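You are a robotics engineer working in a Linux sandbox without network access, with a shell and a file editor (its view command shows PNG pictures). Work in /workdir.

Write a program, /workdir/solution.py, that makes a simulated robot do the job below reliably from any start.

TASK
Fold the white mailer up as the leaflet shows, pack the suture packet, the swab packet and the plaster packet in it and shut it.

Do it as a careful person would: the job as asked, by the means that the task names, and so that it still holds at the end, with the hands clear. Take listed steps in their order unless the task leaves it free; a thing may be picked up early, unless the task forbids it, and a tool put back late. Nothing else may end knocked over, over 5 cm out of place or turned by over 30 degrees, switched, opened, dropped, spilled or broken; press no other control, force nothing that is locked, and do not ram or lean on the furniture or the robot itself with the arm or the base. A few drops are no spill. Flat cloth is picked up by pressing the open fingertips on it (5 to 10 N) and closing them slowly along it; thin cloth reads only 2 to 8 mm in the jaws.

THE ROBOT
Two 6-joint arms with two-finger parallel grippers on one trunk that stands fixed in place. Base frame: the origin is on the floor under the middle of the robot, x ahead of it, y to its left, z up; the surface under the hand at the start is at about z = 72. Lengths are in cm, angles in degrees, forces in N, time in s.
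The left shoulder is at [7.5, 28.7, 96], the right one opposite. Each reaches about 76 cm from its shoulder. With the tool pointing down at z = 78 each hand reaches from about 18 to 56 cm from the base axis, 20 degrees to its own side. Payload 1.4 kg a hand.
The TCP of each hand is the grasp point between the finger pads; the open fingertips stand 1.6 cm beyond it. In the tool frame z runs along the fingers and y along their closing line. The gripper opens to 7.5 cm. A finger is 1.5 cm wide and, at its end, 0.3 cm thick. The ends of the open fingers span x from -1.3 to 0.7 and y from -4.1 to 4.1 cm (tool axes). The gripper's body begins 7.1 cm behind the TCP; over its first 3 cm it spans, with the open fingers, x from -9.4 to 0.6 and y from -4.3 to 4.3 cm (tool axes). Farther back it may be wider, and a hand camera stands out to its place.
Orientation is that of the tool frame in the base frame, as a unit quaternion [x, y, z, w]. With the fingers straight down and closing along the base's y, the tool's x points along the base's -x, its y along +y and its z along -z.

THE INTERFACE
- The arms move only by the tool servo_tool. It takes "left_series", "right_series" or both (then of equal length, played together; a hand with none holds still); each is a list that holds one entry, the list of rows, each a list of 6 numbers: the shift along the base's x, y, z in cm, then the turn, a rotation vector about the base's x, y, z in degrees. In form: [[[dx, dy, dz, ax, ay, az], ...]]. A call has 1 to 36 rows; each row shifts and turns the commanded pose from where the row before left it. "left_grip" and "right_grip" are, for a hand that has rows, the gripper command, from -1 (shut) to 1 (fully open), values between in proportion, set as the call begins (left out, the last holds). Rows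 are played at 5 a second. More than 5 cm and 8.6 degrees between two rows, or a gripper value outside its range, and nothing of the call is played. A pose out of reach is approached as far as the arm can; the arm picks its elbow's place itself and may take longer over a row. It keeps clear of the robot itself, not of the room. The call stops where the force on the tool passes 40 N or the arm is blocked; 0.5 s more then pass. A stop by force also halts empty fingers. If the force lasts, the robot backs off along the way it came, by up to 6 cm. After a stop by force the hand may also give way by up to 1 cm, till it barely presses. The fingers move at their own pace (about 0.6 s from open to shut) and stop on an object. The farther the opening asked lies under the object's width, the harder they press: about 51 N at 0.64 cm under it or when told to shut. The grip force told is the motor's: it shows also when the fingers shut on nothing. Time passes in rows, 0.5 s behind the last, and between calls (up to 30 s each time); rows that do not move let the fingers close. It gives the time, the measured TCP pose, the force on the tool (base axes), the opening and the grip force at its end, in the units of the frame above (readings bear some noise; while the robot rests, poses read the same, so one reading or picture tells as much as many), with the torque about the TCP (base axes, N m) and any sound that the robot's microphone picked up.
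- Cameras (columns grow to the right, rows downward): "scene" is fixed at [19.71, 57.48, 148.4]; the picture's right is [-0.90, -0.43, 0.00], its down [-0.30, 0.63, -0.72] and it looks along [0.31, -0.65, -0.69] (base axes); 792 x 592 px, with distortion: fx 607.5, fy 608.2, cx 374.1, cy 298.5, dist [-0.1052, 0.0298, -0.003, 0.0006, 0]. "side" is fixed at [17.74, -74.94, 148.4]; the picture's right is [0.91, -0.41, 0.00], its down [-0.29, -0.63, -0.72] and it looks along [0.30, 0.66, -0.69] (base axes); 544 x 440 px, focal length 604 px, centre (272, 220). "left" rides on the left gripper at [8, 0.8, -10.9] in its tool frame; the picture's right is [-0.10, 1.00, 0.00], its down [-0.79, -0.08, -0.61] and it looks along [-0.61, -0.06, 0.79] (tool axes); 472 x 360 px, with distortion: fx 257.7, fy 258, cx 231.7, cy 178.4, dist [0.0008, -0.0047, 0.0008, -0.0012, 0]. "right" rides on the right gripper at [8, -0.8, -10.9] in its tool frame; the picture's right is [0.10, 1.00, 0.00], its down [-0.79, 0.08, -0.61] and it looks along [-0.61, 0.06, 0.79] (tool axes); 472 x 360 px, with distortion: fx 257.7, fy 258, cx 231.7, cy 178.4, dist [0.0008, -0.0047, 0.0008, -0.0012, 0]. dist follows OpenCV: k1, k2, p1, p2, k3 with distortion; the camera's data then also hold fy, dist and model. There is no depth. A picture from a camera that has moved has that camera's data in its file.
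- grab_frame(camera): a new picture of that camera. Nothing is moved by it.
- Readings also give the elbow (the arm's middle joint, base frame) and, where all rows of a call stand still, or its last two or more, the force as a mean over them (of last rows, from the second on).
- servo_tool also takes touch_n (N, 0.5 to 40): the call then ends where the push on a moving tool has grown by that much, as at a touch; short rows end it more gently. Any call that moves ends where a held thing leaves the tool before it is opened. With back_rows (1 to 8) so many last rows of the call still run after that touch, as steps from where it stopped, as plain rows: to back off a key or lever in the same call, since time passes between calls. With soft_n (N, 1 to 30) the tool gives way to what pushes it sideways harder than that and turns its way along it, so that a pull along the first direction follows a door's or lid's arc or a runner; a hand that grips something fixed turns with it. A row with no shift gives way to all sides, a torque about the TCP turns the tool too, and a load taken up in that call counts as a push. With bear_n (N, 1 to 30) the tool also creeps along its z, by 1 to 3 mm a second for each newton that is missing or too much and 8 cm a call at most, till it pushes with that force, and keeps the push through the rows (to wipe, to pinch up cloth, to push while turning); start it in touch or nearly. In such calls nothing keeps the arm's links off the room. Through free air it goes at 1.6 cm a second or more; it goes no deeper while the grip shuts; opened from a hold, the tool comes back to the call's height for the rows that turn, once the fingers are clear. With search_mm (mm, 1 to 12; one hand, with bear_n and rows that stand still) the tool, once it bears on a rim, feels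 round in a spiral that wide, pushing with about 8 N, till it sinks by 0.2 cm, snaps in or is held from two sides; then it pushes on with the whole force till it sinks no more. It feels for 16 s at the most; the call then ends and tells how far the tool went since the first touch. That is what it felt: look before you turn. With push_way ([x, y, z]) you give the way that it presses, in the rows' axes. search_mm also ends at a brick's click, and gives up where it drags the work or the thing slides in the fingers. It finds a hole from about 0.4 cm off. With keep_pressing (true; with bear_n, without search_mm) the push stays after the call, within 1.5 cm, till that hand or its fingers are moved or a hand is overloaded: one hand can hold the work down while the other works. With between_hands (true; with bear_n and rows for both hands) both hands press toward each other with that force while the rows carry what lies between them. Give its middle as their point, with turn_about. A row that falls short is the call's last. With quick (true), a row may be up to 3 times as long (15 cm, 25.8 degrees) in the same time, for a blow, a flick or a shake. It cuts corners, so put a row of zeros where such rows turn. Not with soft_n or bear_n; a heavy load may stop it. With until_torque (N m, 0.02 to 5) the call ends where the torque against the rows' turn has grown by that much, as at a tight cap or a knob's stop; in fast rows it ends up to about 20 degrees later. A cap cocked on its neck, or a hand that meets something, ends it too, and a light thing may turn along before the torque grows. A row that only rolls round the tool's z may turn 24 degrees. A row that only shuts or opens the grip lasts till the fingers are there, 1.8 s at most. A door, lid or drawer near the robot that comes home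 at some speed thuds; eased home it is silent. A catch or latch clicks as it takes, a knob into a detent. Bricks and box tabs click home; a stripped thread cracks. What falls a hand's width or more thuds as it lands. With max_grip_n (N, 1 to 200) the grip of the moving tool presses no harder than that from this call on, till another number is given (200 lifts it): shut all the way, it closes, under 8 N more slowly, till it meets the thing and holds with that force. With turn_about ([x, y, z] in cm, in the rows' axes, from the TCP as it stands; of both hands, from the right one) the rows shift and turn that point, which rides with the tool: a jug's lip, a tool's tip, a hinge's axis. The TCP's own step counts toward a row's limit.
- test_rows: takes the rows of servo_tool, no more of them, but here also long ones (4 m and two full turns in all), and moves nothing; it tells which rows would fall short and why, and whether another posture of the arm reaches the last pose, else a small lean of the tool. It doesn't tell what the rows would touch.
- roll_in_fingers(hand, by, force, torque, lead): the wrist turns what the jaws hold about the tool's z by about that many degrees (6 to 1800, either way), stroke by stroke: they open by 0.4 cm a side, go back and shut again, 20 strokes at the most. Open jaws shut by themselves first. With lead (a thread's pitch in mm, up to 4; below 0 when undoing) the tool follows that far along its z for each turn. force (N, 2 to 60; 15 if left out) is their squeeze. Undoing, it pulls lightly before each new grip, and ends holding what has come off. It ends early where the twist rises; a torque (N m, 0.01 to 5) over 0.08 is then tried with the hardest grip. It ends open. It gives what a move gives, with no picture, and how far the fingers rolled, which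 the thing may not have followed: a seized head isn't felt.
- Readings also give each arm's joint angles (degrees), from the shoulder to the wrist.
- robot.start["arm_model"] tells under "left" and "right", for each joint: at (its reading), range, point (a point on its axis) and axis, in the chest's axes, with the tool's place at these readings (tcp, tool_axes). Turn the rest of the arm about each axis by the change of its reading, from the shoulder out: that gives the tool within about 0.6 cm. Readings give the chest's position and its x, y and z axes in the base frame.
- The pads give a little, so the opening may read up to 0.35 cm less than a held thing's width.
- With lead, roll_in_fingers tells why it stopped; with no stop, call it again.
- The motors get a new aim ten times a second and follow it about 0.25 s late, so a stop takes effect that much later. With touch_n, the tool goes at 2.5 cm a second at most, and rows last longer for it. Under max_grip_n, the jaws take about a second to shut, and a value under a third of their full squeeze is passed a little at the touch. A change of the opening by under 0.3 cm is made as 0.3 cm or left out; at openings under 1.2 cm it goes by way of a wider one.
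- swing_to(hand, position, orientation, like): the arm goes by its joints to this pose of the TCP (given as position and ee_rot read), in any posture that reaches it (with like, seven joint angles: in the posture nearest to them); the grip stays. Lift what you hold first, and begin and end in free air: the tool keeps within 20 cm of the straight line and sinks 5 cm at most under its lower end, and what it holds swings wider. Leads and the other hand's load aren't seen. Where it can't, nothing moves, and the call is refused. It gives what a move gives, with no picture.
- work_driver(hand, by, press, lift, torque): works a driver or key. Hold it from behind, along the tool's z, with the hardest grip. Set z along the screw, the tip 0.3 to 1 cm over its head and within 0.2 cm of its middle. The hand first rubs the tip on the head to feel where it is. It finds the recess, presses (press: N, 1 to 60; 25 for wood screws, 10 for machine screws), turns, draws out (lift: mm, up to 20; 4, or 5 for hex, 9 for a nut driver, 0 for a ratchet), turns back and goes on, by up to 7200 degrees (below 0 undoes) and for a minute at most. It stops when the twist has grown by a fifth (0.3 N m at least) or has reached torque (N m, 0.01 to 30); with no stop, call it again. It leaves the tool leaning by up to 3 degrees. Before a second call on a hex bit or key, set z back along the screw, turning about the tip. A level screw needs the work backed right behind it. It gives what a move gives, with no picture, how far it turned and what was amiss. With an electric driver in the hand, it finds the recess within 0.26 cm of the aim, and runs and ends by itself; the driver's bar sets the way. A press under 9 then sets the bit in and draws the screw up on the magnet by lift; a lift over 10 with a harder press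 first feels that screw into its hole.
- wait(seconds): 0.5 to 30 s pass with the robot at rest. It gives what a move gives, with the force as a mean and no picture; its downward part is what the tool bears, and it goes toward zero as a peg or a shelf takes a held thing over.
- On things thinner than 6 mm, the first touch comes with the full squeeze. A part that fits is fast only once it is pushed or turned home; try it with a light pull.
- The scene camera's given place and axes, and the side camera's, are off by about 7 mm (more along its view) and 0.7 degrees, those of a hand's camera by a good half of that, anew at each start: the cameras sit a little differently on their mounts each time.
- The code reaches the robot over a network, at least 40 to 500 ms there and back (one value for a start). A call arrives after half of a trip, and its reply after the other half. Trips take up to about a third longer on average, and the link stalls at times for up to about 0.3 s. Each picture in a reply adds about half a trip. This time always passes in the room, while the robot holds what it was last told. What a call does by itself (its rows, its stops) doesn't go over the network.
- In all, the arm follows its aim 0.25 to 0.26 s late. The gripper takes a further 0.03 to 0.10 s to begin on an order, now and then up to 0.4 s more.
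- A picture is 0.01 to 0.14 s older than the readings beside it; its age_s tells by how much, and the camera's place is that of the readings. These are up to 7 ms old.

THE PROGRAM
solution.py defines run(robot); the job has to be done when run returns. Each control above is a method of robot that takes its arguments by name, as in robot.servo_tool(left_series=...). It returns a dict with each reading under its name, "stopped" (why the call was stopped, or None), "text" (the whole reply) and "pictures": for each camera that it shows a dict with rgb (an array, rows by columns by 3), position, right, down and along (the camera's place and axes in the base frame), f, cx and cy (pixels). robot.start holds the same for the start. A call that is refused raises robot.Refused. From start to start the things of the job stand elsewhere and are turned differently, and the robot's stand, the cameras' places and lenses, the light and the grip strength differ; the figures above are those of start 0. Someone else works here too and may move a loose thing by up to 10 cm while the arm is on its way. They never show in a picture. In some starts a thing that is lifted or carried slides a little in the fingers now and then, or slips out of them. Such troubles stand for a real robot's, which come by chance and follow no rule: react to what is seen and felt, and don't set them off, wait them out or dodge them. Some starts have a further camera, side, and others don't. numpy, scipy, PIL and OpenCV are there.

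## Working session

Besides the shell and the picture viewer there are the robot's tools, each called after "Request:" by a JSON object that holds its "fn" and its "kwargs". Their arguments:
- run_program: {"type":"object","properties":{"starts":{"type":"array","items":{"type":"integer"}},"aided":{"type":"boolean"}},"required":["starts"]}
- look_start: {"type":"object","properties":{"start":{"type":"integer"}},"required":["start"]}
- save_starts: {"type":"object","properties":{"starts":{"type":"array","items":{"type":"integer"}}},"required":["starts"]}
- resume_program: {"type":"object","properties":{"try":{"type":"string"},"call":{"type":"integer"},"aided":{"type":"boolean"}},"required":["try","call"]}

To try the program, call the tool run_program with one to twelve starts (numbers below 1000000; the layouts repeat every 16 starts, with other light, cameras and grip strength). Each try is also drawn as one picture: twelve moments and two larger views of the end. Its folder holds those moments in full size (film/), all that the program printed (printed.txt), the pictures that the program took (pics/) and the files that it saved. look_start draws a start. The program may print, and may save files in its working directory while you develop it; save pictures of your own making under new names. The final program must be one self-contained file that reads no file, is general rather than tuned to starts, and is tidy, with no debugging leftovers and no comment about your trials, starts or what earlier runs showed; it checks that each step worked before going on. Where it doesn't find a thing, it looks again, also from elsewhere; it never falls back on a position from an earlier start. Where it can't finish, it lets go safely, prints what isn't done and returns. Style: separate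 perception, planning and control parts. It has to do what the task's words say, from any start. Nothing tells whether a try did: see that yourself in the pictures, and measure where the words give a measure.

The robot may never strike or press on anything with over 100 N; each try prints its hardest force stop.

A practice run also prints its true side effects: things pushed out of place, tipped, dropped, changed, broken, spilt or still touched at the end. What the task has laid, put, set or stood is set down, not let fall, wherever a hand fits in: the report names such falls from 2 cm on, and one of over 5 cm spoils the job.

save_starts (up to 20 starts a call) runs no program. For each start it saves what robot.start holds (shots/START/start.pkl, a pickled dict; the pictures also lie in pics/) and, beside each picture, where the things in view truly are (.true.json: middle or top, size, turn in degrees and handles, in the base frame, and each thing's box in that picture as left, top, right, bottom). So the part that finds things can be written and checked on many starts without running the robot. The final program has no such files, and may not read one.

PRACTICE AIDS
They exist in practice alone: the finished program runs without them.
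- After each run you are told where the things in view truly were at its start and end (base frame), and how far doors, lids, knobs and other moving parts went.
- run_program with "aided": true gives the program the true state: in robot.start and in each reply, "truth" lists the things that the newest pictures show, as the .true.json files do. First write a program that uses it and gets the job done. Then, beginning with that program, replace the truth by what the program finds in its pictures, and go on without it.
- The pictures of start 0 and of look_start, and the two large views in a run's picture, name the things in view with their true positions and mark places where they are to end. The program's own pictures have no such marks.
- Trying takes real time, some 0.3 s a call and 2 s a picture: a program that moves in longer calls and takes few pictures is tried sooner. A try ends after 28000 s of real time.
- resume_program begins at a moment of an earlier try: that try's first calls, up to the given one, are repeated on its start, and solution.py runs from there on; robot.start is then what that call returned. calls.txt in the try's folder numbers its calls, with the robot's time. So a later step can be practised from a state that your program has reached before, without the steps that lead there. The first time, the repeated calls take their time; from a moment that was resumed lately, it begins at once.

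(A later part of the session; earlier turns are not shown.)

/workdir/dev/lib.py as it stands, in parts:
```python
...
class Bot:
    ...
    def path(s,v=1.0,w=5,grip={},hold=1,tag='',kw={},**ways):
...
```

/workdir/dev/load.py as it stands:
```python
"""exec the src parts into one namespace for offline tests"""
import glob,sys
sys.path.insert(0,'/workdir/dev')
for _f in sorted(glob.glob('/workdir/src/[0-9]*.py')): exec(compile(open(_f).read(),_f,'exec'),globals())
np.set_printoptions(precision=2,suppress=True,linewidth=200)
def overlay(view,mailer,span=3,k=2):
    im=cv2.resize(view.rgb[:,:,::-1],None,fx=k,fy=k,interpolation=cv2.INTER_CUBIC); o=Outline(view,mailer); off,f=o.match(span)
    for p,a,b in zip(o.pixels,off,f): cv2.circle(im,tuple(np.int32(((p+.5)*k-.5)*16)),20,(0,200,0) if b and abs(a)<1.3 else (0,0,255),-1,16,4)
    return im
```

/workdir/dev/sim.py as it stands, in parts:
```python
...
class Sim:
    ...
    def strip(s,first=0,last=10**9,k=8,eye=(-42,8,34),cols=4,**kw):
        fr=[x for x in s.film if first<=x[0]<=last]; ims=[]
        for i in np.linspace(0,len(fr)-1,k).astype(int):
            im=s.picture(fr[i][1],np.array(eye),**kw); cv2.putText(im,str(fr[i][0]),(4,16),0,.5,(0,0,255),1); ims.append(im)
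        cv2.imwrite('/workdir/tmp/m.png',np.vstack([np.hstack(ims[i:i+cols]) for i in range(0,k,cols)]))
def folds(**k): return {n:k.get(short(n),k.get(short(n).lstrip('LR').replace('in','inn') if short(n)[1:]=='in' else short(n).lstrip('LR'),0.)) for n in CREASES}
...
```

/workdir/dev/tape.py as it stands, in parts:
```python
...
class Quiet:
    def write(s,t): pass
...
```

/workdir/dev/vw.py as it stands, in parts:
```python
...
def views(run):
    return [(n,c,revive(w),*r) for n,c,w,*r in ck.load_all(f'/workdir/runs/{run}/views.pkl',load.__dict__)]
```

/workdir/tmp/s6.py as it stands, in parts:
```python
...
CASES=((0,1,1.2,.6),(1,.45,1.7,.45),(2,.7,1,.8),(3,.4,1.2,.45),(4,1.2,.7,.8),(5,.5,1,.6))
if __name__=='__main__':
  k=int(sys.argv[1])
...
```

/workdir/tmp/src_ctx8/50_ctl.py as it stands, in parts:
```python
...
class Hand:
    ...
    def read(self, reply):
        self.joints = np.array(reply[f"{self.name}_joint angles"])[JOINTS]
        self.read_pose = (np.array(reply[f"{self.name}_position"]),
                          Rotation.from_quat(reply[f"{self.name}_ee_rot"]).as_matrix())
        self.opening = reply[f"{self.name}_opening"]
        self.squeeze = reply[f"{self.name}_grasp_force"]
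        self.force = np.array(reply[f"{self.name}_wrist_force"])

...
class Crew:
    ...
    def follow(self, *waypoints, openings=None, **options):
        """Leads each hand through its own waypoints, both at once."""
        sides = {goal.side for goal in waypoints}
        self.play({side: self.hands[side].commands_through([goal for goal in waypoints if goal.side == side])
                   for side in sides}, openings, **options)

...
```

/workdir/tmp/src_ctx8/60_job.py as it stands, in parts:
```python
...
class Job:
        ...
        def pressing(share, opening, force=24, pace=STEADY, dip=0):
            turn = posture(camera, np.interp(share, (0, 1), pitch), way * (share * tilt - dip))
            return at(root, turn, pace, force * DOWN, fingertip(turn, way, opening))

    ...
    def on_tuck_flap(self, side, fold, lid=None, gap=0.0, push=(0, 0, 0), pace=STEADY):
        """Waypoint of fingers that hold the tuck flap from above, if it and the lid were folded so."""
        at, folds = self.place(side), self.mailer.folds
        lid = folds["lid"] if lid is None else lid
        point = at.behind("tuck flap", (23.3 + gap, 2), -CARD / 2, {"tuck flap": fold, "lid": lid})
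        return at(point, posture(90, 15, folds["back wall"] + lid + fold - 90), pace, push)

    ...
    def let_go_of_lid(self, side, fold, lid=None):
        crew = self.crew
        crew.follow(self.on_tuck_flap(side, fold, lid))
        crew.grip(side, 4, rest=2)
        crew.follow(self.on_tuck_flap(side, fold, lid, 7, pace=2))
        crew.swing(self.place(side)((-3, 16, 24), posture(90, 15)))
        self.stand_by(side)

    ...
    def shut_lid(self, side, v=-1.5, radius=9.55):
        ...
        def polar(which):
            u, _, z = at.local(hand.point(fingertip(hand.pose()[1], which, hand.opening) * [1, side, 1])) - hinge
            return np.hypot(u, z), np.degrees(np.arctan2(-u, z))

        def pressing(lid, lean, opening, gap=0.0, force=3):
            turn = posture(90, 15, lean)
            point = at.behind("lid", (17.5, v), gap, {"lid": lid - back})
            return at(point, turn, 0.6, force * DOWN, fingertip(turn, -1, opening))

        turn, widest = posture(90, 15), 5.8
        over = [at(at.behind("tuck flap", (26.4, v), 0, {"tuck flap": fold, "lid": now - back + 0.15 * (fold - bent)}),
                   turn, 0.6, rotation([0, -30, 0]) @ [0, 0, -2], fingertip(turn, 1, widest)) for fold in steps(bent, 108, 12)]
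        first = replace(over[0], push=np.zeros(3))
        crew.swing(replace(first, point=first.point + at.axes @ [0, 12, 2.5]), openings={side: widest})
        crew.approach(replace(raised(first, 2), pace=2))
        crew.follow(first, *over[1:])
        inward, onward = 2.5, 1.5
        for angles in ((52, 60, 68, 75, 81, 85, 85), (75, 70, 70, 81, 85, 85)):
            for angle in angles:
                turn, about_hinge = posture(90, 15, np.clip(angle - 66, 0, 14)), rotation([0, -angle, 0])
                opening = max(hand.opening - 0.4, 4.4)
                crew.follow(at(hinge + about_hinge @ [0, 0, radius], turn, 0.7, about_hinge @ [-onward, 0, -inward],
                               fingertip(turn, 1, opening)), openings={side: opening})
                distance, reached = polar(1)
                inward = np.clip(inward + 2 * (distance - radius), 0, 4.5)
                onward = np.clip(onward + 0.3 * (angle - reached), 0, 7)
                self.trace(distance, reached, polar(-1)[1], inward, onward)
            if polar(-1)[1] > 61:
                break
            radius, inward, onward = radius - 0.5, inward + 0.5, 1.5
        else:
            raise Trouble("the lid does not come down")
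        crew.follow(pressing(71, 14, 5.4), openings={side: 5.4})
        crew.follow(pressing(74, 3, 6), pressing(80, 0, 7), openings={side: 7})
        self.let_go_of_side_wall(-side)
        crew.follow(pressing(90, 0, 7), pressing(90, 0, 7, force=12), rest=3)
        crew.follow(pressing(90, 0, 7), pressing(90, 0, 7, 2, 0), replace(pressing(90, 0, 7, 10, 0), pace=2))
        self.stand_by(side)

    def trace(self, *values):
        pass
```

View /workdir/runs/048_start3/film.png

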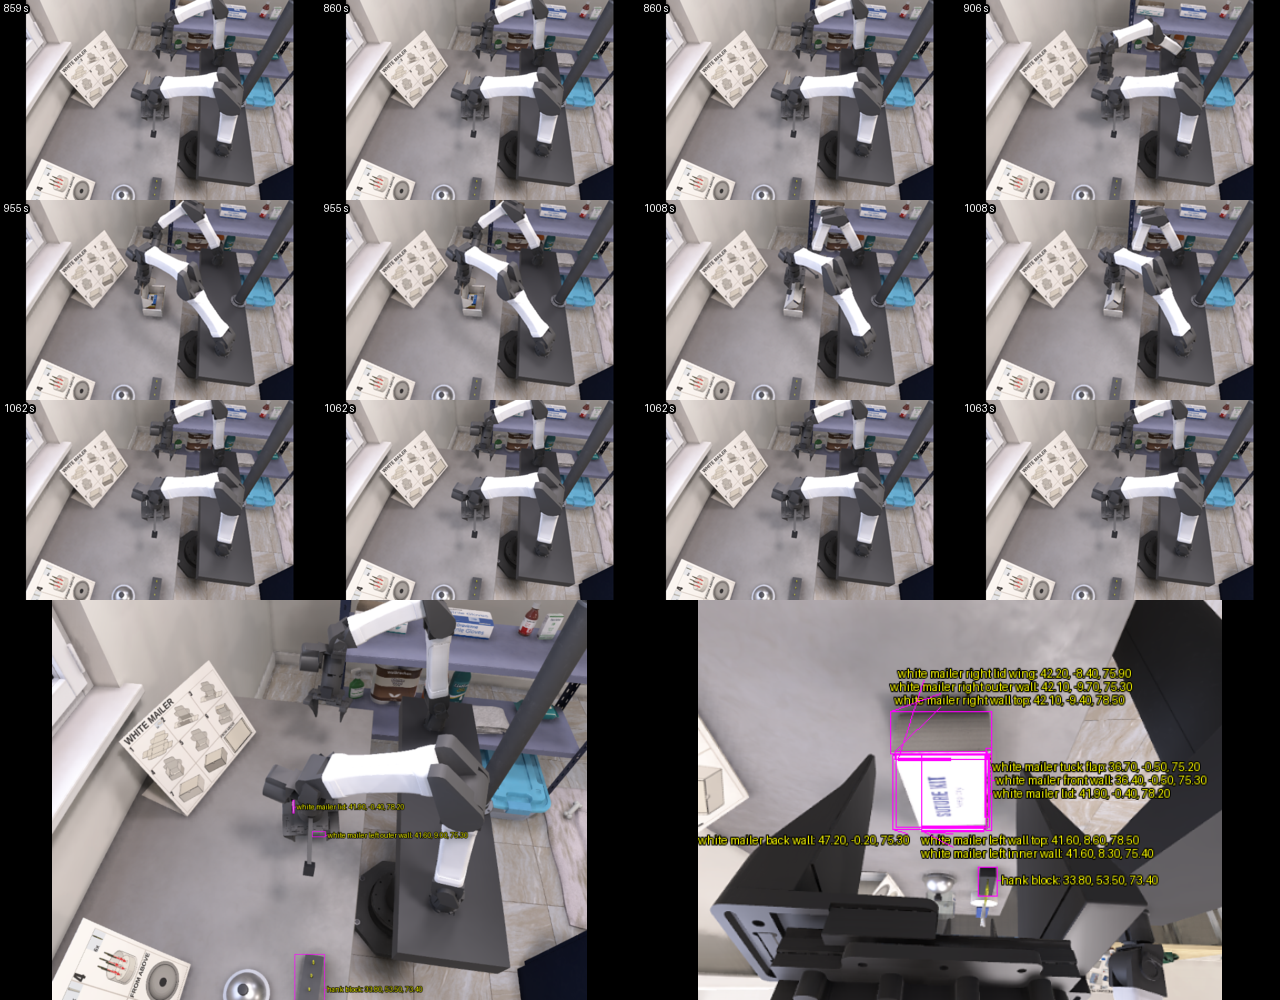

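```bash
cd /workdir && python3 - <<'EOF'
s=open('src/60_job.py').read()
s=s.replace("inward, onward = 2.5, 1.5\n        for angles","inward, onward = 2.3, 1.5\n        for angles")
s=s.replace("inward = np.clip(inward + 2 * (distance - radius), 0, 4.5)","inward = np.clip(inward + 1.2 * (distance - radius) - 0.15, -1, 4.5)")
s=s.replace("crew.follow(pressing(71, 14, 5.4), openings={side: 5.4})\n        crew.follow(pressing(74, 3, 6), pressing(80, 0, 7), openings={side: 7})","crew.follow(pressing(71, 14, 5.4, force=6), openings={side: 5.4})\n        crew.follow(pressing(74, 3, 6, force=6), pressing(78, 0, 7, force=6), openings={side: 7})")
s=s.replace("crew.follow(self.on_tuck_flap(side, fold, lid, 7, pace=2))","crew.follow(self.on_tuck_flap(side, fold, lid, 8.5, pace=2))")
s=s.replace("                self.trace(distance, reached, polar(-1)[1], inward, onward)\n","").replace("\n    def trace(self, *values):\n        pass\n","")
open('src/60_job.py','w').write(s)
EOF
cat src/20_arm.py src/30_see.py; cat dev/e1.py dev/e5.py dev/vw.py
```

```text
# ======================================================================================
# The arms: kinematics, and how the true pose differs from the one that is read
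# ======================================================================================

JOINTS = [0, 1, 3, 4, 5, 6]                                     # of the seven that are listed
STIFFNESS = np.array([75, 80, 72, 13, 11, 9.0])                 # N m per rad
FRICTION_LAG = np.array([0.35, 1.16, 0.85, 0.77, 0.68, 0.7])    # reading behind the command
BACKLASH = np.array([0.17, 0.08, 0.03, 0.04, 0.11, 0.09])       # link behind the reading
SAG = np.array([0, 0.02, 0, 0.3, 1.3, 0.4])                     # reading off the command, deg per N m
FLEX = np.array([0, 0.04, -0.03, 0.5, 1.15, 0])                 # link off the reading, deg per N m
# Spread of what calibration finds: joint zeros, camera mount (shift, turn), arm foot (shift, turn).
CALIBRATION_SPREAD = np.repeat([0.8, 2.5, 0.3, 0.35, 1.0, 0.8], 3)


class Arm:
    def __init__(self, start, side):
        model = start["arm_model"][SIDE_NAME[side]]
        chest, axes = np.array(start["chest position"]), np.array(start["chest axes"])
        self.home = np.array(model["at"])[JOINTS]
        self.limits = np.array(model["range"])[JOINTS].T
        self.points = np.array(model["point"])[JOINTS] @ axes + chest
        self.axes = unit(np.array(model["axis"])[JOINTS] @ axes)
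        self.tcp = np.array(model["tcp"]) @ axes + chest
        self.tool = Rotation.from_matrix((np.array(model["tool_axes"]) @ axes).T).as_matrix()
        self.errors = np.zeros(len(CALIBRATION_SPREAD))

    def chain(self, q):
        """TCP, tool axes, and a point and the direction of each joint's axis."""
        turn, shift, points, axes = np.eye(3), np.zeros(3), [], []
        for point, axis, angle in zip(self.points, self.axes, q - self.home):
            points.append(turn @ point + shift)
            axes.append(turn @ axis)
            turn = turn @ rotation(axis * angle)
            shift = points[-1] - turn @ point
        return turn @ self.tcp + shift, turn @ self.tool, np.array(points), np.array(axes)

    def pose(self, q):
        return self.chain(q)[:2]

    def solve(self, point, turn, q, at, limits):
        """Joint angles near q that bring the hand's point `at` to a pose; None if it is out of reach.

        Where a joint is at the end of its range, the hand may lean a little off the wanted turn.
        """
        low, high = limits + [[2], [-2]]
        for lever in (15, 1.5):
            for _ in range(25):
                tcp, tool, points, axes = self.chain(q)
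                reached, twist = tcp + tool @ at, rotvec_of(turn @ tool.T)
                error = np.r_[point - reached, lever * np.radians(twist)]
                if np.linalg.norm(error) < 0.01:
                    return q
                jacobian = np.vstack([np.cross(axes, reached - points).T, lever * axes.T])
                for _ in range(2):
                    step = np.degrees(jacobian.T @ np.linalg.solve(jacobian @ jacobian.T + 0.3 * np.eye(6), error))
                    jacobian[:, (q <= low) & (step < 0) | (q >= high) & (step > 0)] = 0
                q = np.clip(q + step * min(1, 25 / (np.abs(step).max() + 1e-9)), low, high)
                if np.abs(step).max() < 0.003:
                    break
        return q if np.linalg.norm(point - reached) < 0.2 and np.linalg.norm(twist) < 12 else None

    def torques(self, q, point, force):
        """What each joint bears when a force acts on the hand at a point."""
        _, _, points, axes = self.chain(q)
        return np.cross(axes, point - points) @ force / 100

    def weight_torques(self, q):
        tcp, tool, points, axes = self.chain(q)
        masses = ((1, 1.0, (points[1] + points[2]) / 2), (2, 1.1, (points[2] + points[3]) / 2),
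                  (3, 0.5, 0.8 * points[3] + 0.2 * tcp), (5, 0.8, tcp + tool @ [-3, 0, -12]))
        return sum(np.cross(axes, middle - points)[:, 2] * (np.arange(6) <= link) * -0.0981 * mass
                   for link, mass, middle in masses)

    def joint_errors(self, q, moving):
        return self.errors[:6] + FLEX * self.weight_torques(q) - BACKLASH * moving

    def true_pose(self, q, moving):
        """Where the TCP truly is at these readings; `moving` tells each joint's last direction."""
        tcp, tool = self.pose(q + self.joint_errors(q, moving))
        foot, tilt = self.points[0], rotation(self.errors[15:])
        return foot + self.errors[12:15] + tilt @ (tcp - foot), tilt @ tool

    def readings_for(self, point, turn, q, at):
        """Readings near q at which the hand's point `at` truly has this pose, backlash aside."""
        foot, tilt = self.points[0], rotation(self.errors[15:])
        errors = self.joint_errors(q, 0)
        found = self.solve(foot + tilt.T @ (point - foot - self.errors[12:15]), tilt.T @ turn, q + errors, at,
                           self.limits + errors)
        return None if found is None else found - errors

    def true_camera(self, view):
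        """Place and axes (rows) of the hand's camera when it took this view."""
        tcp, tool = view.read_pose
        true_tcp, true_tool = self.true_pose(view.joints, view.moving)
        offset = tool.T @ (view.read_position - tcp) + self.errors[6:9]
        return true_tcp + true_tool @ offset, view.read_axes @ tool @ (true_tool @ rotation(self.errors[9:12])).T

    def calibrate(self, sightings):
        """Fits the arm's errors to (view, found camera place, found axes, covariance) of several views."""
        for _ in range(4):
            normal, right = np.diag(CALIBRATION_SPREAD ** -2), -self.errors / CALIBRATION_SPREAD ** 2
            misfits = []
            for view, position, axes, covariance in sightings:
                expected, expected_axes = self.true_camera(view)
                misfit = np.r_[position - expected, rotvec_of(axes.T @ expected_axes)]
                _, tool, points, joint_axes = self.chain(view.joints)
                by_joints = np.vstack([np.radians(np.cross(joint_axes, expected - points).T), joint_axes.T])
                by_foot = np.eye(6)
                by_foot[:3, 3:] = -np.radians(cross_matrix(expected - points[0]))
                jacobian = np.hstack([by_joints, np.kron(np.eye(2), tool), by_foot])
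                weight = np.linalg.inv(covariance + 0.1 ** 2 * by_joints @ by_joints.T + 0.03 ** 2 * np.eye(6))
                misfits.append(np.sqrt(misfit @ weight @ misfit / 6))
                if self.errors.any():
                    weight = weight / (1 + (misfits[-1] / 3) ** 2)
                normal += jacobian.T @ weight @ jacobian
                right += jacobian.T @ weight @ misfit
            self.errors = self.errors + np.linalg.solve(normal, right)
        return np.array(misfits)


# ======================================================================================
# Perception: cameras, and the mailer's edges in their pictures
# ======================================================================================

class View:
    """A picture and its camera. A hand's view also keeps the arm's readings."""

    def __init__(self, picture):
        self.rgb = np.asarray(picture["rgb"])
        self.lens = np.array([[picture["f"], 0, picture["cx"]],
                              [0, picture.get("fy", picture["f"]), picture["cy"]], [0, 0, 1]])
        self.distortion = np.array(picture.get("dist", np.zeros(5)), float)
        self.position = self.read_position = np.array(picture["position"], float)
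        self.axes = self.read_axes = unit([picture["right"], picture["down"], picture["along"]])
        self.read_pose = self.joints = self.moving = None
        self.grey = cv2.GaussianBlur(self.rgb.astype(np.float32).mean(2), (0, 0), 0.6)
        self.blocked = cv2.dilate(np.uint8(cv2.GaussianBlur(self.grey, (0, 0), 2.5) < 70), np.ones((7, 7)))

    def project(self, points):
        local = (points - self.position) @ self.axes.T
        x, y = np.moveaxis(local[..., :2] / np.maximum(local[..., 2:], 0.5), -1, 0)
        k1, k2, p1, p2, _ = self.distortion
        r2 = np.minimum(x * x + y * y, 2)
        scale = 1 + k1 * r2 + k2 * r2 * r2
        bent = np.stack([x * scale + 2 * p1 * x * y + p2 * (r2 + 2 * x * x),
                         y * scale + 2 * p2 * x * y + p1 * (r2 + 2 * y * y)], -1)
        return bent * np.diag(self.lens)[:2] + self.lens[:2, 2]

    def rays(self, pixels):
        flat = cv2.undistortPoints(np.array(pixels, float).reshape(-1, 1, 2), self.lens, self.distortion)[:, 0]
        return np.c_[flat, np.ones(len(flat))] @ self.axes

    def onto_level(self, pixels, z):
        rays = self.rays(pixels)
        return self.position + rays * (z - self.position[2]) / rays[:, 2:]

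    def shows(self, pixels, margin=3):
        return ((pixels >= margin) & (pixels < np.array(self.grey.shape[::-1]) - 1 - margin)).all(-1)

    def move(self, change):
        self.position, self.axes = self.position + change[:3], self.axes @ rotation(change[3:]).T


def sampled(image, pixels, order=1):
    return map_coordinates(image, [pixels[..., 1], pixels[..., 0]], order=order, mode="nearest")


def edge_samples():
    """Points along all outlines of the flat blank: their panel, place and outward direction."""
    names, points, outward = [], [], []
    for name, panel in PANELS.items():
        for a, b in zip(panel.outline, np.roll(panel.outline, -1, 0)):
            length = np.linalg.norm(b - a)
            for share in (steps(0.3, length - 0.3, 0.45) / length if length > 0.9 else []):
                u, v = a + share * (b - a)
                on_notch, on_tab = u < -11.6 and abs(v) < 1.3, abs(v) > 22.4 and 1.7 < abs(u) < 4
                if not on_notch and not on_tab:
                    names.append(name)
                    points.append((u, v, CARD / 2))
                    outward.append(((b - a)[1] / length, (a - b)[0] / length, 0))
    return np.array([list(PANELS).index(name) for name in names]), np.array(points), np.array(outward)


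EDGE_PANEL, EDGE_POINT, EDGE_OUTWARD = edge_samples()


def carried_by(crease, name):
    return name == crease or name != "floor" and carried_by(crease, PANELS[name].parent)


CARRIED = np.array([[carried_by(crease, name) for crease in CREASES] for name in PANELS])


def first_hits(frames, eye, targets):
    """For rays from the eye through the targets: the first panel met (-1: none), and at what share of the way."""
    nearest, met = np.full(len(targets), np.inf), np.full(len(targets), -1)
    for index, (name, (turn, shift)) in enumerate(frames.items()):
        start, rays = (eye - shift) @ turn, (targets - eye) @ turn
        share = ((CARD if start[2] > CARD / 2 else 0) - start[2]) / np.where(rays[:, 2] == 0, 1e-9, rays[:, 2])
        spots, outline = start[:2] + share[:, None] * rays[:, :2], PANELS[name].outline
        inward = unit(np.roll(outline, -1, 0) - outline) @ [[0, 1], [-1, 0]]
        hit = (share > 0) & (share < nearest) & (spots @ inward.T > (outline * inward).sum(1) - 0.02).all(1)
        nearest[hit], met[hit] = share[hit], index
    return met, nearest


class Outline:
    """The edges of the mailer that a view should show."""

    def __init__(self, view, mailer):
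        frames = mailer.panel_frames()
        turns, shifts = (np.array(items) for items in zip(*frames.values()))
        turn, normal = turns[EDGE_PANEL], turns[EDGE_PANEL, :, 2]
        points = np.einsum("nij,nj->ni", turn, EDGE_POINT) + shifts[EDGE_PANEL]
        outward = np.einsum("nij,nj->ni", turn, EDGE_OUTWARD)
        facing = (unit(view.position - points) * normal).sum(1)
        points = points + np.sign(facing)[:, None] * normal * CARD / 2
        pixels = view.project(points)
        own, _ = first_hits(frames, view.position, points - 0.1 * outward)
        clear = (own == EDGE_PANEL) & (np.abs(facing) > 0.15) & view.shows(pixels)
        clear &= (points - view.position) @ view.axes[2] > 2
        self.on_table = np.ones(len(points), bool)
        for beyond in (0.25, 0.6):
            behind, _ = first_hits(frames, view.position, points + beyond * outward)
            clear &= (behind < 0) | (np.abs((turns[behind, :, 2] * normal).sum(1)) < cosd(30))
            self.on_table &= behind < 0
        along = view.project(points + 0.05 * np.cross(normal, outward)) - pixels
        across = along[clear] @ [[0, 1], [-1, 0]]
        across *= ((view.project(points + 0.05 * outward) - pixels)[clear] * across).sum(1, keepdims=True)
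        self.view, self.panel, self.on_table = view, EDGE_PANEL[clear], self.on_table[clear]
        self.points, self.pixels, self.across = points[clear], pixels[clear], unit(across + 1e-12)

    def contrast(self, offsets):
        """How much each point's surroundings look like its edge, at these offsets across it."""
        spots = self.pixels[:, None] + offsets[None, :, None] * self.across[:, None]
        inner, outer = (sampled(self.view.grey, spots + way * self.across[:, None]) for way in (-0.75, 0.75))
        drop = np.where(self.on_table[:, None], inner - outer, np.abs(inner - outer))
        return drop * (sampled(self.view.blocked, spots, 0) == 0) * (np.maximum(inner, outer) > 100)

    def match(self, span):
        """The offset of the likeliest edge within the span (px) from each point, and whether there is one."""
        offsets = np.arange(-span, span + 0.01, 0.25)
        contrast = self.contrast(offsets)
        best = (contrast * np.exp(-0.5 * (offsets / span) ** 2)).argmax(1)
        return offsets[best], contrast[np.arange(len(best)), best] > np.where(self.on_table, 12, 7)

    def gradients(self, mailer):
        """How the points move across their edges (px) with the mailer's place, its folds and the camera."""
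        by_point = np.stack([((self.view.project(self.points + 0.01 * axis) - self.pixels) * self.across).sum(1)
                             for axis in np.eye(3)], 1) / 0.01

        def by_turn(pivot):
            return np.radians(np.cross(self.points - pivot, by_point))

        frames, by_folds = mailer.panel_frames(), []
        for name in CREASES:
            (turn, shift), panel = frames[name], PANELS[name]
            by_folds.append(by_turn(turn @ [*panel.crease, CARD / 2] + shift) @ turn @ [*panel.axis, 0])
        return (np.c_[by_point[:, :2], by_turn(mailer.origin)[:, 2], np.transpose(by_folds) * CARRIED[self.panel]],
                -np.c_[by_point, by_turn(self.view.position)])


@dataclass
class Fit:
    mailer: Mailer
    support: np.ndarray     # for each panel, how many points of its edges were found
    expected: np.ndarray    # ... and how many should have been in sight
    covariance: np.ndarray  # of the place, the folds and each view's camera

    @property
    def share(self):
        return self.support.sum() / max(self.expected.sum(), 1)


def fit_edges(views, mailer, spans, place=(0, 0), folds=0, camera=(0, 0)):
    """Moves the mailer and the views' cameras, within these spreads, till the edges match the pictures."""
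    spread = np.r_[place[0], place[0], place[1], np.broadcast_to(folds, len(CREASES)),
                   np.tile(np.repeat(camera, 3), len(views))] + 1e-4
    own, change = 3 + len(CREASES), np.zeros(len(spread))
    for span in spans:
        rows, misses, support, expected = [], [], np.zeros(len(PANELS)), np.zeros(len(PANELS))
        for index, view in enumerate(views):
            outline = Outline(view, mailer)
            offsets, found = outline.match(span)
            row = np.zeros((len(offsets), len(spread)))
            row[:, :own], row[:, own + 6 * index:own + 6 * index + 6] = outline.gradients(mailer)
            rows.append(row[found])
            misses.append(offsets[found])
            np.add.at(support, outline.panel, found & (np.abs(offsets) < 1.3))
            np.add.at(expected, outline.panel, sampled(view.blocked, outline.pixels, 0) == 0)
        rows, misses, step = np.vstack(rows), np.concatenate(misses), np.zeros(len(spread))
        for scale in np.array([1, 0.5, 0.3, 0.2, 0.2]) * span:
            weights = 1 / (1 + ((misses - rows @ step) / scale) ** 2) / max(1, scale) ** 2
            covariance = np.linalg.inv(rows.T * weights @ rows + np.diag(spread ** -2))
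            step = covariance @ (rows.T @ (weights * misses) - change / spread ** 2)
        change += step
        mailer = Mailer(mailer.x + step[0], mailer.y + step[1], mailer.yaw + step[2],
                        {name: mailer.folds[name] + more for name, more in zip(CREASES, step[3:])})
        for view, move in zip(views, step[own:].reshape(-1, 6)):
            view.move(move)
    return Fit(mailer, support, expected, covariance)


def aim_roughly(view, mailer, reach=8):
    """Turns a view's camera, by up to `reach` about each axis, to where the mailer's outline fits best."""
    outline = Outline(view, mailer)
    pixels, across = outline.pixels[outline.on_table], outline.across[outline.on_table]
    smooth = cv2.GaussianBlur(view.grey, (0, 0), 3)
    slope = np.dstack(np.gradient(smooth)[::-1]) * (cv2.dilate(view.blocked, np.ones((9, 9))) == 0)[..., None]
    slope /= np.linalg.norm(slope, axis=2, keepdims=True) + 1.5
    rays = (outline.points[outline.on_table] - view.position) @ view.axes.T
    turns = np.array(np.meshgrid(steps(-reach, reach, 0.8), steps(-reach, reach, 0.8), steps(-reach, reach, 2)))
    turns = turns.reshape(3, -1).T
    turned = np.einsum("ni,kij->knj", rays, Rotation.from_rotvec(turns, degrees=True).as_matrix())
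    spots = np.rint(turned[..., :2] / turned[..., 2:] * view.lens[0, 0] + view.lens[:2, 2]).astype(int)
    inside = view.shows(spots)
    spots[~inside] = 0
    score = (-(slope[spots[..., 1], spots[..., 0]] * across).sum(2) * inside).sum(1)
    view.move(np.r_[0, 0, 0, turns[score.argmax()] @ view.axes])


def calibrate_arm(arm, views, blank):
    """Fits an arm's errors to its camera's views of the flat blank; tells how many views agree."""
    for rough in (True, False):
        sightings = []
        for view in views:
            view.position, view.axes = arm.true_camera(view)
            if rough:
                aim_roughly(view, blank)
            fit = fit_edges([view], blank, (16, 12, 8, 5, 3, 3) if rough else (8, 5, 3, 3), camera=(1.5, 4))
            if fit.share > 0.6 and fit.support.sum() > 50:
                sightings.append((view, view.position, view.axes, fit.covariance[-6:, -6:]))
        misfits = arm.calibrate(sightings)
    return np.count_nonzero(misfits < 3)


def run(robot):
    spy,job=dev_job(robot); crew=job.crew; P=job.place
    def locate(*sides):
        if sides: job.stand_by(*sides)
        for side in sides: crew.look(side)
        job.mailer=spy.true_mailer(); return job.mailer.folds
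    def push(side,way,*a): job.push_along(*way(P(side),*a)); locate(side)
    SP=(0,18,.3),posture(90,38),22,7.5; FP=(-1,3.6,.3),posture(90,30,8),15
    try:
        locate(); crew.swing(parked(1),parked(-1))
        for side in(1,-1): spy.say('cal',job.calibrate(side),crew.hands[side].arm.errors)
        job.pin(1,(0,0,.3),posture(180),10,7.5); job.drag(1,np.array([36,0,0.])); job.unpin(1); F=locate(1,-1)
        for side in(1,-1):
            for k in range(3):
                now=F[part(side,'inner wall')]+F[part(side,'wall top')]
                if now>15: break
                job.pinch_fold(side,(0,16.3),180,1,6.2,now,48,(5,10),most_inset=.6,bite=12); F=locate(side)
        for k in range(5):
            now=F['front wall']
            if now>42: break
            job.pinch_fold(1,(-5.4,5.5),90,-1,6.3,now,48,(0,20)); F=locate(1)
        job.pin(-1,*SP); F=locate(); push(1,front_wall_way); F=locate()
        for k in range(4):
            now=F['back wall']
            if now>8: break
            job.pinch_fold(1,(5.4,10.8),90,1,6.0,now,42); F=locate(1)
        push(1,back_wall_way); job.unpin(-1); locate(1,-1)
        job.slide(1,np.array([41,0,0.])); locate(1,-1)
        for side in(1,-1):
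            job.pin(-side,*SP); locate(); push(side,front_ear_way); push(side,back_ear_way)
            if side<0: push(side,nudge_way,'front wall'); push(side,nudge_way,'back wall')
            job.unpin(-side); locate(1,-1)
        for side in(1,-1):
            job.pin(-side,*FP); locate(); job.side_wall(side); job.unpin(-side); locate(1,-1)
    except Trouble as e: print('TROUBLE',e)
def run(robot):
    spy,job=dev_job(robot); crew=job.crew; P=job.place
    def locate(*sides):
        if sides: job.stand_by(*sides)
        for side in sides: crew.look(side)
        crew.look('scene')
        job.mailer=spy.true_mailer(); spy.mark(); return job.mailer.folds
    def push(side,way,*a): job.push_along(*way(P(side),*a)); locate(side)
    SP=(0,18,.3),posture(90,38),22,7.5; FP=(-1,3.6,.3),posture(90,30,8),15
    try:
        def survey(_,side): crew.look(side); crew.look(-side); job.mailer=spy.true_mailer()
        Job.survey=survey
        job.unpin(1); locate(1,-1)
        for k in range(3):
            if job.hold_upright(1): break
            job.let_go_of_ears(1); locate(1)
        spy.say(spy.n,'lift',job.lift_side_wall(-1)); locate(-1)
        ok=job.side_wall(-1); crew.look(-1); crew.look(1); job.let_go_of_ears(1); locate(1,-1)
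        if job.mailer.folds['right outer wall']<80: return
        job.pin(-1,*FP); locate(); spy.say(spy.n,'lift',job.lift_side_wall(1)); locate(1); job.side_wall(1); job.unpin(-1); locate(1,-1)
        if job.mailer.folds['left outer wall']<80: return
        for level,(n,L,W) in enumerate((('plaster',8.5,4.2),('suture',9.5,4.8),('swab',7,5.4))):
            t=spy.truth[n+' packet']; side=1 if t['centre'][1]>0 else -1
            for k in range(2):
                t=spy.truth[n+' packet']; p=Packet(n,L,W,*t['centre'][:2],t['yaw']); w=wrapped(p.yaw-90-side*90,180)+side*90
                if k==0: crew.swing(Place(Mailer(p.x,p.y,w),side)((0,0,11),posture(90,13))); crew.look(side)
            spy.say(spy.n,'take',job.take_packet(side,p,w,13)); job.put_in(side,p,level); locate(side); spy.say(spy.n,spy.truth[n+' packet'])
        for side in(1,-1):
            locate(1,-1); job.hold_lid(-side); push(side,wing_way)
            if side>0: job.let_go_of_lid(-side,0)
        job.bend_tuck_flap(1); locate(1,-1); job.shut_lid(1); locate(1,-1)
    except Trouble as e: print('TROUBLE',e)
"""logged views: vs=views('045_start3') -> list of (call, camera, View, true mailer, job mailer, packets)"""
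from load import *
import load,ck
def revive(w):
    rgb=cv2.imdecode(w.rgb,1); v=View(dict(rgb=rgb,f=1,cx=0,cy=0,position=w.position,right=w.axes[0],down=w.axes[1],along=w.axes[2]))
    for k,x in w.__dict__.items():
        if x is not None and k!='rgb': setattr(v,k,x)
    return v
def views(run):
    return [(n,c,revive(w),*r) for n,c,w,*r in ck.load_all(f'/workdir/runs/{run}/views.pkl',load.__dict__)]
```

```bash
cd /workdir && cat > tmp/v0.py <<'EOF'
import sys,glob,os; sys.path.insert(0,'/workdir/dev')
from vw import *
from collections import Counter
for f in sorted(glob.glob('runs/*/views.pkl')):
    r=f.split('/')[1]
    try: vs=views(r)
    except Exception as e: print(r,'ERR',e); continue
    print(r,len(vs),dict(Counter(v[1] for v in vs)),vs[0][0] if vs else '',vs[-1][0] if vs else '')
EOF
python3 tmp/v0.py; grep -E "MARK|cal" runs/035_start3/log.txt | head
```

```text
035_start3 42 {1: 23, -1: 19} 3 260
036_start3 2 {1: 2} 251 256
037_start3 0 {}  
038_start3 6 {1: 5, -1: 1} 263 312
039_start3 23 {1: 6, 'scene': 9, -1: 8} 170 272
040_start3 0 {}  
041_start3 3 {1: 1, -1: 1, 'scene': 1} 203 205
042_start3 18 {1: 7, -1: 7, 'scene': 4} 203 283
043_start3 20 {1: 8, -1: 8, 'scene': 4} 203 282
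044_start3 47 {1: 17, -1: 15, 'scene': 15} 203 412
045_start3 9 {1: 4, -1: 4, 'scene': 1} 359 409
046_start3 14 {1: 5, -1: 9} 359 420
047_start3 10 {1: 4, -1: 5, 'scene': 1} 359 415
048_start3 13 {1: 4, -1: 8, 'scene': 1} 359 420
2 t6 swing<calibrate box 35.3 5.6 -2 |  | l [ 1.2 14.1  9.8] F[-1 -1 -1] op7.5
3 t0 look<calibrate box 35.3 5.6 -2 | 
4 t9 swing<calibrate box 35.3 5.6 -2 |  | l [ 1.3 11.9 10.1] F[ 3 -4 -1] op7.5
5 t0 look<calibrate box 35.3 5.6 -2 | 
6 t14 swing<calibrate box 35.3 5.6 -2 |  | l [-4.7  8.1  9.9] F[-4  2  2] op7.5
7 t0 look<calibrate box 35.3 5.6 -2 | 
8 t17 swing<calibrate box 35.3 5.6 -2 |  | l [-2.6  7.8 10.1] F[-3  2  2] op7.5
9 t0 look<calibrate box 35.3 5.6 -2 | 
10 t20 swing<calibrate box 35.3 5.6 -2 |  | l [11.3 13.6 10.9] F[4 2 0] op7.5
11 t0 look<calibrate box 35.3 5.6 -2 | 
```

```bash
cd /workdir && cat > tmp/v1.py <<'EOF'
import sys; sys.path.insert(0,'/workdir/dev')
from vw import *
def sheet(items,cols,w=330):
    ims=[]
    for lab,im in items:
        im=cv2.resize(im,(w,int(w*360/472)),interpolation=cv2.INTER_AREA); cv2.putText(im,str(lab),(3,14),0,.5,(0,0,255),1); ims.append(im)
    while len(ims)%cols: ims.append(ims[0]*0)
    cv2.imwrite('/workdir/tmp/m.png',np.vstack([np.hstack(ims[i:i+cols]) for i in range(0,len(ims),cols)]))
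if __name__=='__main__':
    vs=[v for v in views('035_start3') if v[0]>35][:20]
    sheet([(f'{v[0]} {v[1]}',v[2].rgb[:,:,::-1]) for v in vs],5)
EOF
python3 tmp/v1.py; sed -n '28,200p' runs/035_start3/log.txt | grep -E "look|=" | grep -v "look<cal" | cut -c1-120 | awk '{ if ($3 ~ /^look/) printf "[%s] ", $1; else { split($0,a,"|"); printf "%s;", a[2] } }' | fold -w 220
```

```text
[39] [40]  Lin=52 ; Lin=22 ;[51]  Rin=52 ; Rin=23 ;[62]  front=12 ;[73]  front=65 ; front=30 ;[84]  front=50 ; front=66 ; front=82 ; front=99 ; front=114 ; front=128 ; front=136 Lfe=-3 Rfe=-3 ; front=139 Lfe=-5 Rfe=-5 ; 
front=116 Lfe=-1 Rfe=-1 ; front=88 ; front=81 ;[105]  Rtop=-5 Rin=7 ; front=128 ; front=137 Lfe=-4 Rfe=-4 Rin=4 ; front=81 Lfe=-1 Rfe=-1 ;[116]  back=42 Lbe=13 Rout=-3 ; back=10 Lbe=0 ;[127]  back=73 lid=9 Rtop=-3 Rin=8 
; back=123 lid=6 Rout=0 Rin=4 ; back=143 lid=1 Lbe=-12 Rbe=-12 ; Lbe=-3 Rbe=-3 Rout=-3 ; back=78 ;[137]  Rout=0 Rin=13 ;[141] [142]  back=76 ;[150] [151]  Rin=5 ; Lfe=98 ; front=73 Lfe=144 ; Lfe=77 ;[162]  Lbe=30 ; back=
72 Lbe=26 ; Lfe=61 Lbe=-4 ; back=60 ;[170]  Rin=13 ;[174] [175]  Ltop=-5 Lin=6 ; front=79 Rfe=102 ; front=74 Rfe=148 ; Rfe=80 ;[186]  Rbe=22 ; Rbe=150 ; Rbe=80 ;[194]  front=92 ; front=81 ;
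```

View /workdir/tmp/m.png

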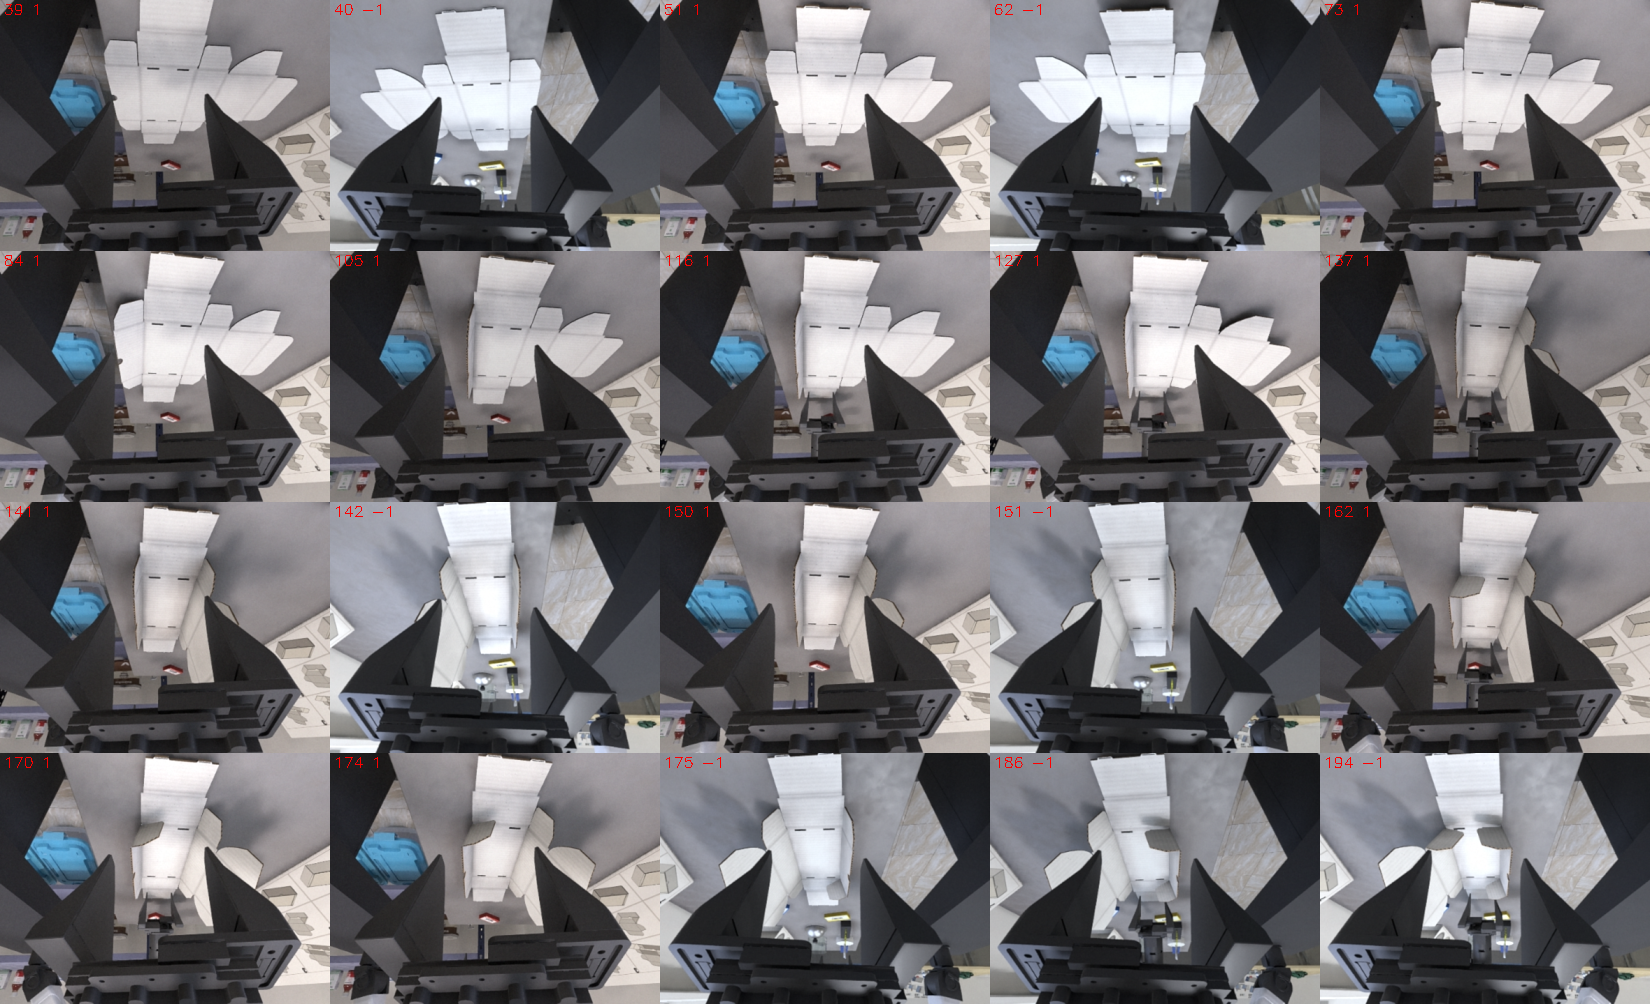

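```bash
cd /workdir && cat > tmp/v2.py <<'EOF'
from v1 import *
vs=[v for v in views('044_start3') if v[1]!='scene']
print([(v[0],v[1]) for v in vs])
vs=[vs[i] for i in (0,1,2,3,8,10,11,12,13,15,16,18,20,24,26,27)]+[v for v in views('048_start3') if v[1]!='scene' and v[0] in(359,377,394,416)]
sheet([(f'{v[0]} {v[1]}',v[2].rgb[:,:,::-1]) for v in vs],5)
EOF
cd tmp && python3 v2.py
```

```text
[(203, 1), (204, -1), (213, 1), (214, -1), (216, 1), (217, -1), (219, 1), (220, -1), (229, -1), (250, -1), (251, 1), (256, 1), (257, -1), (271, 1), (295, 1), (296, -1), (299, -1), (311, -1), (314, 1), (326, 1), (329, 1), (341, 1), (344, 1), (345, -1), (359, 1), (367, 1), (368, -1), (382, -1), (392, 1), (393, -1), (410, 1), (411, -1)]
```

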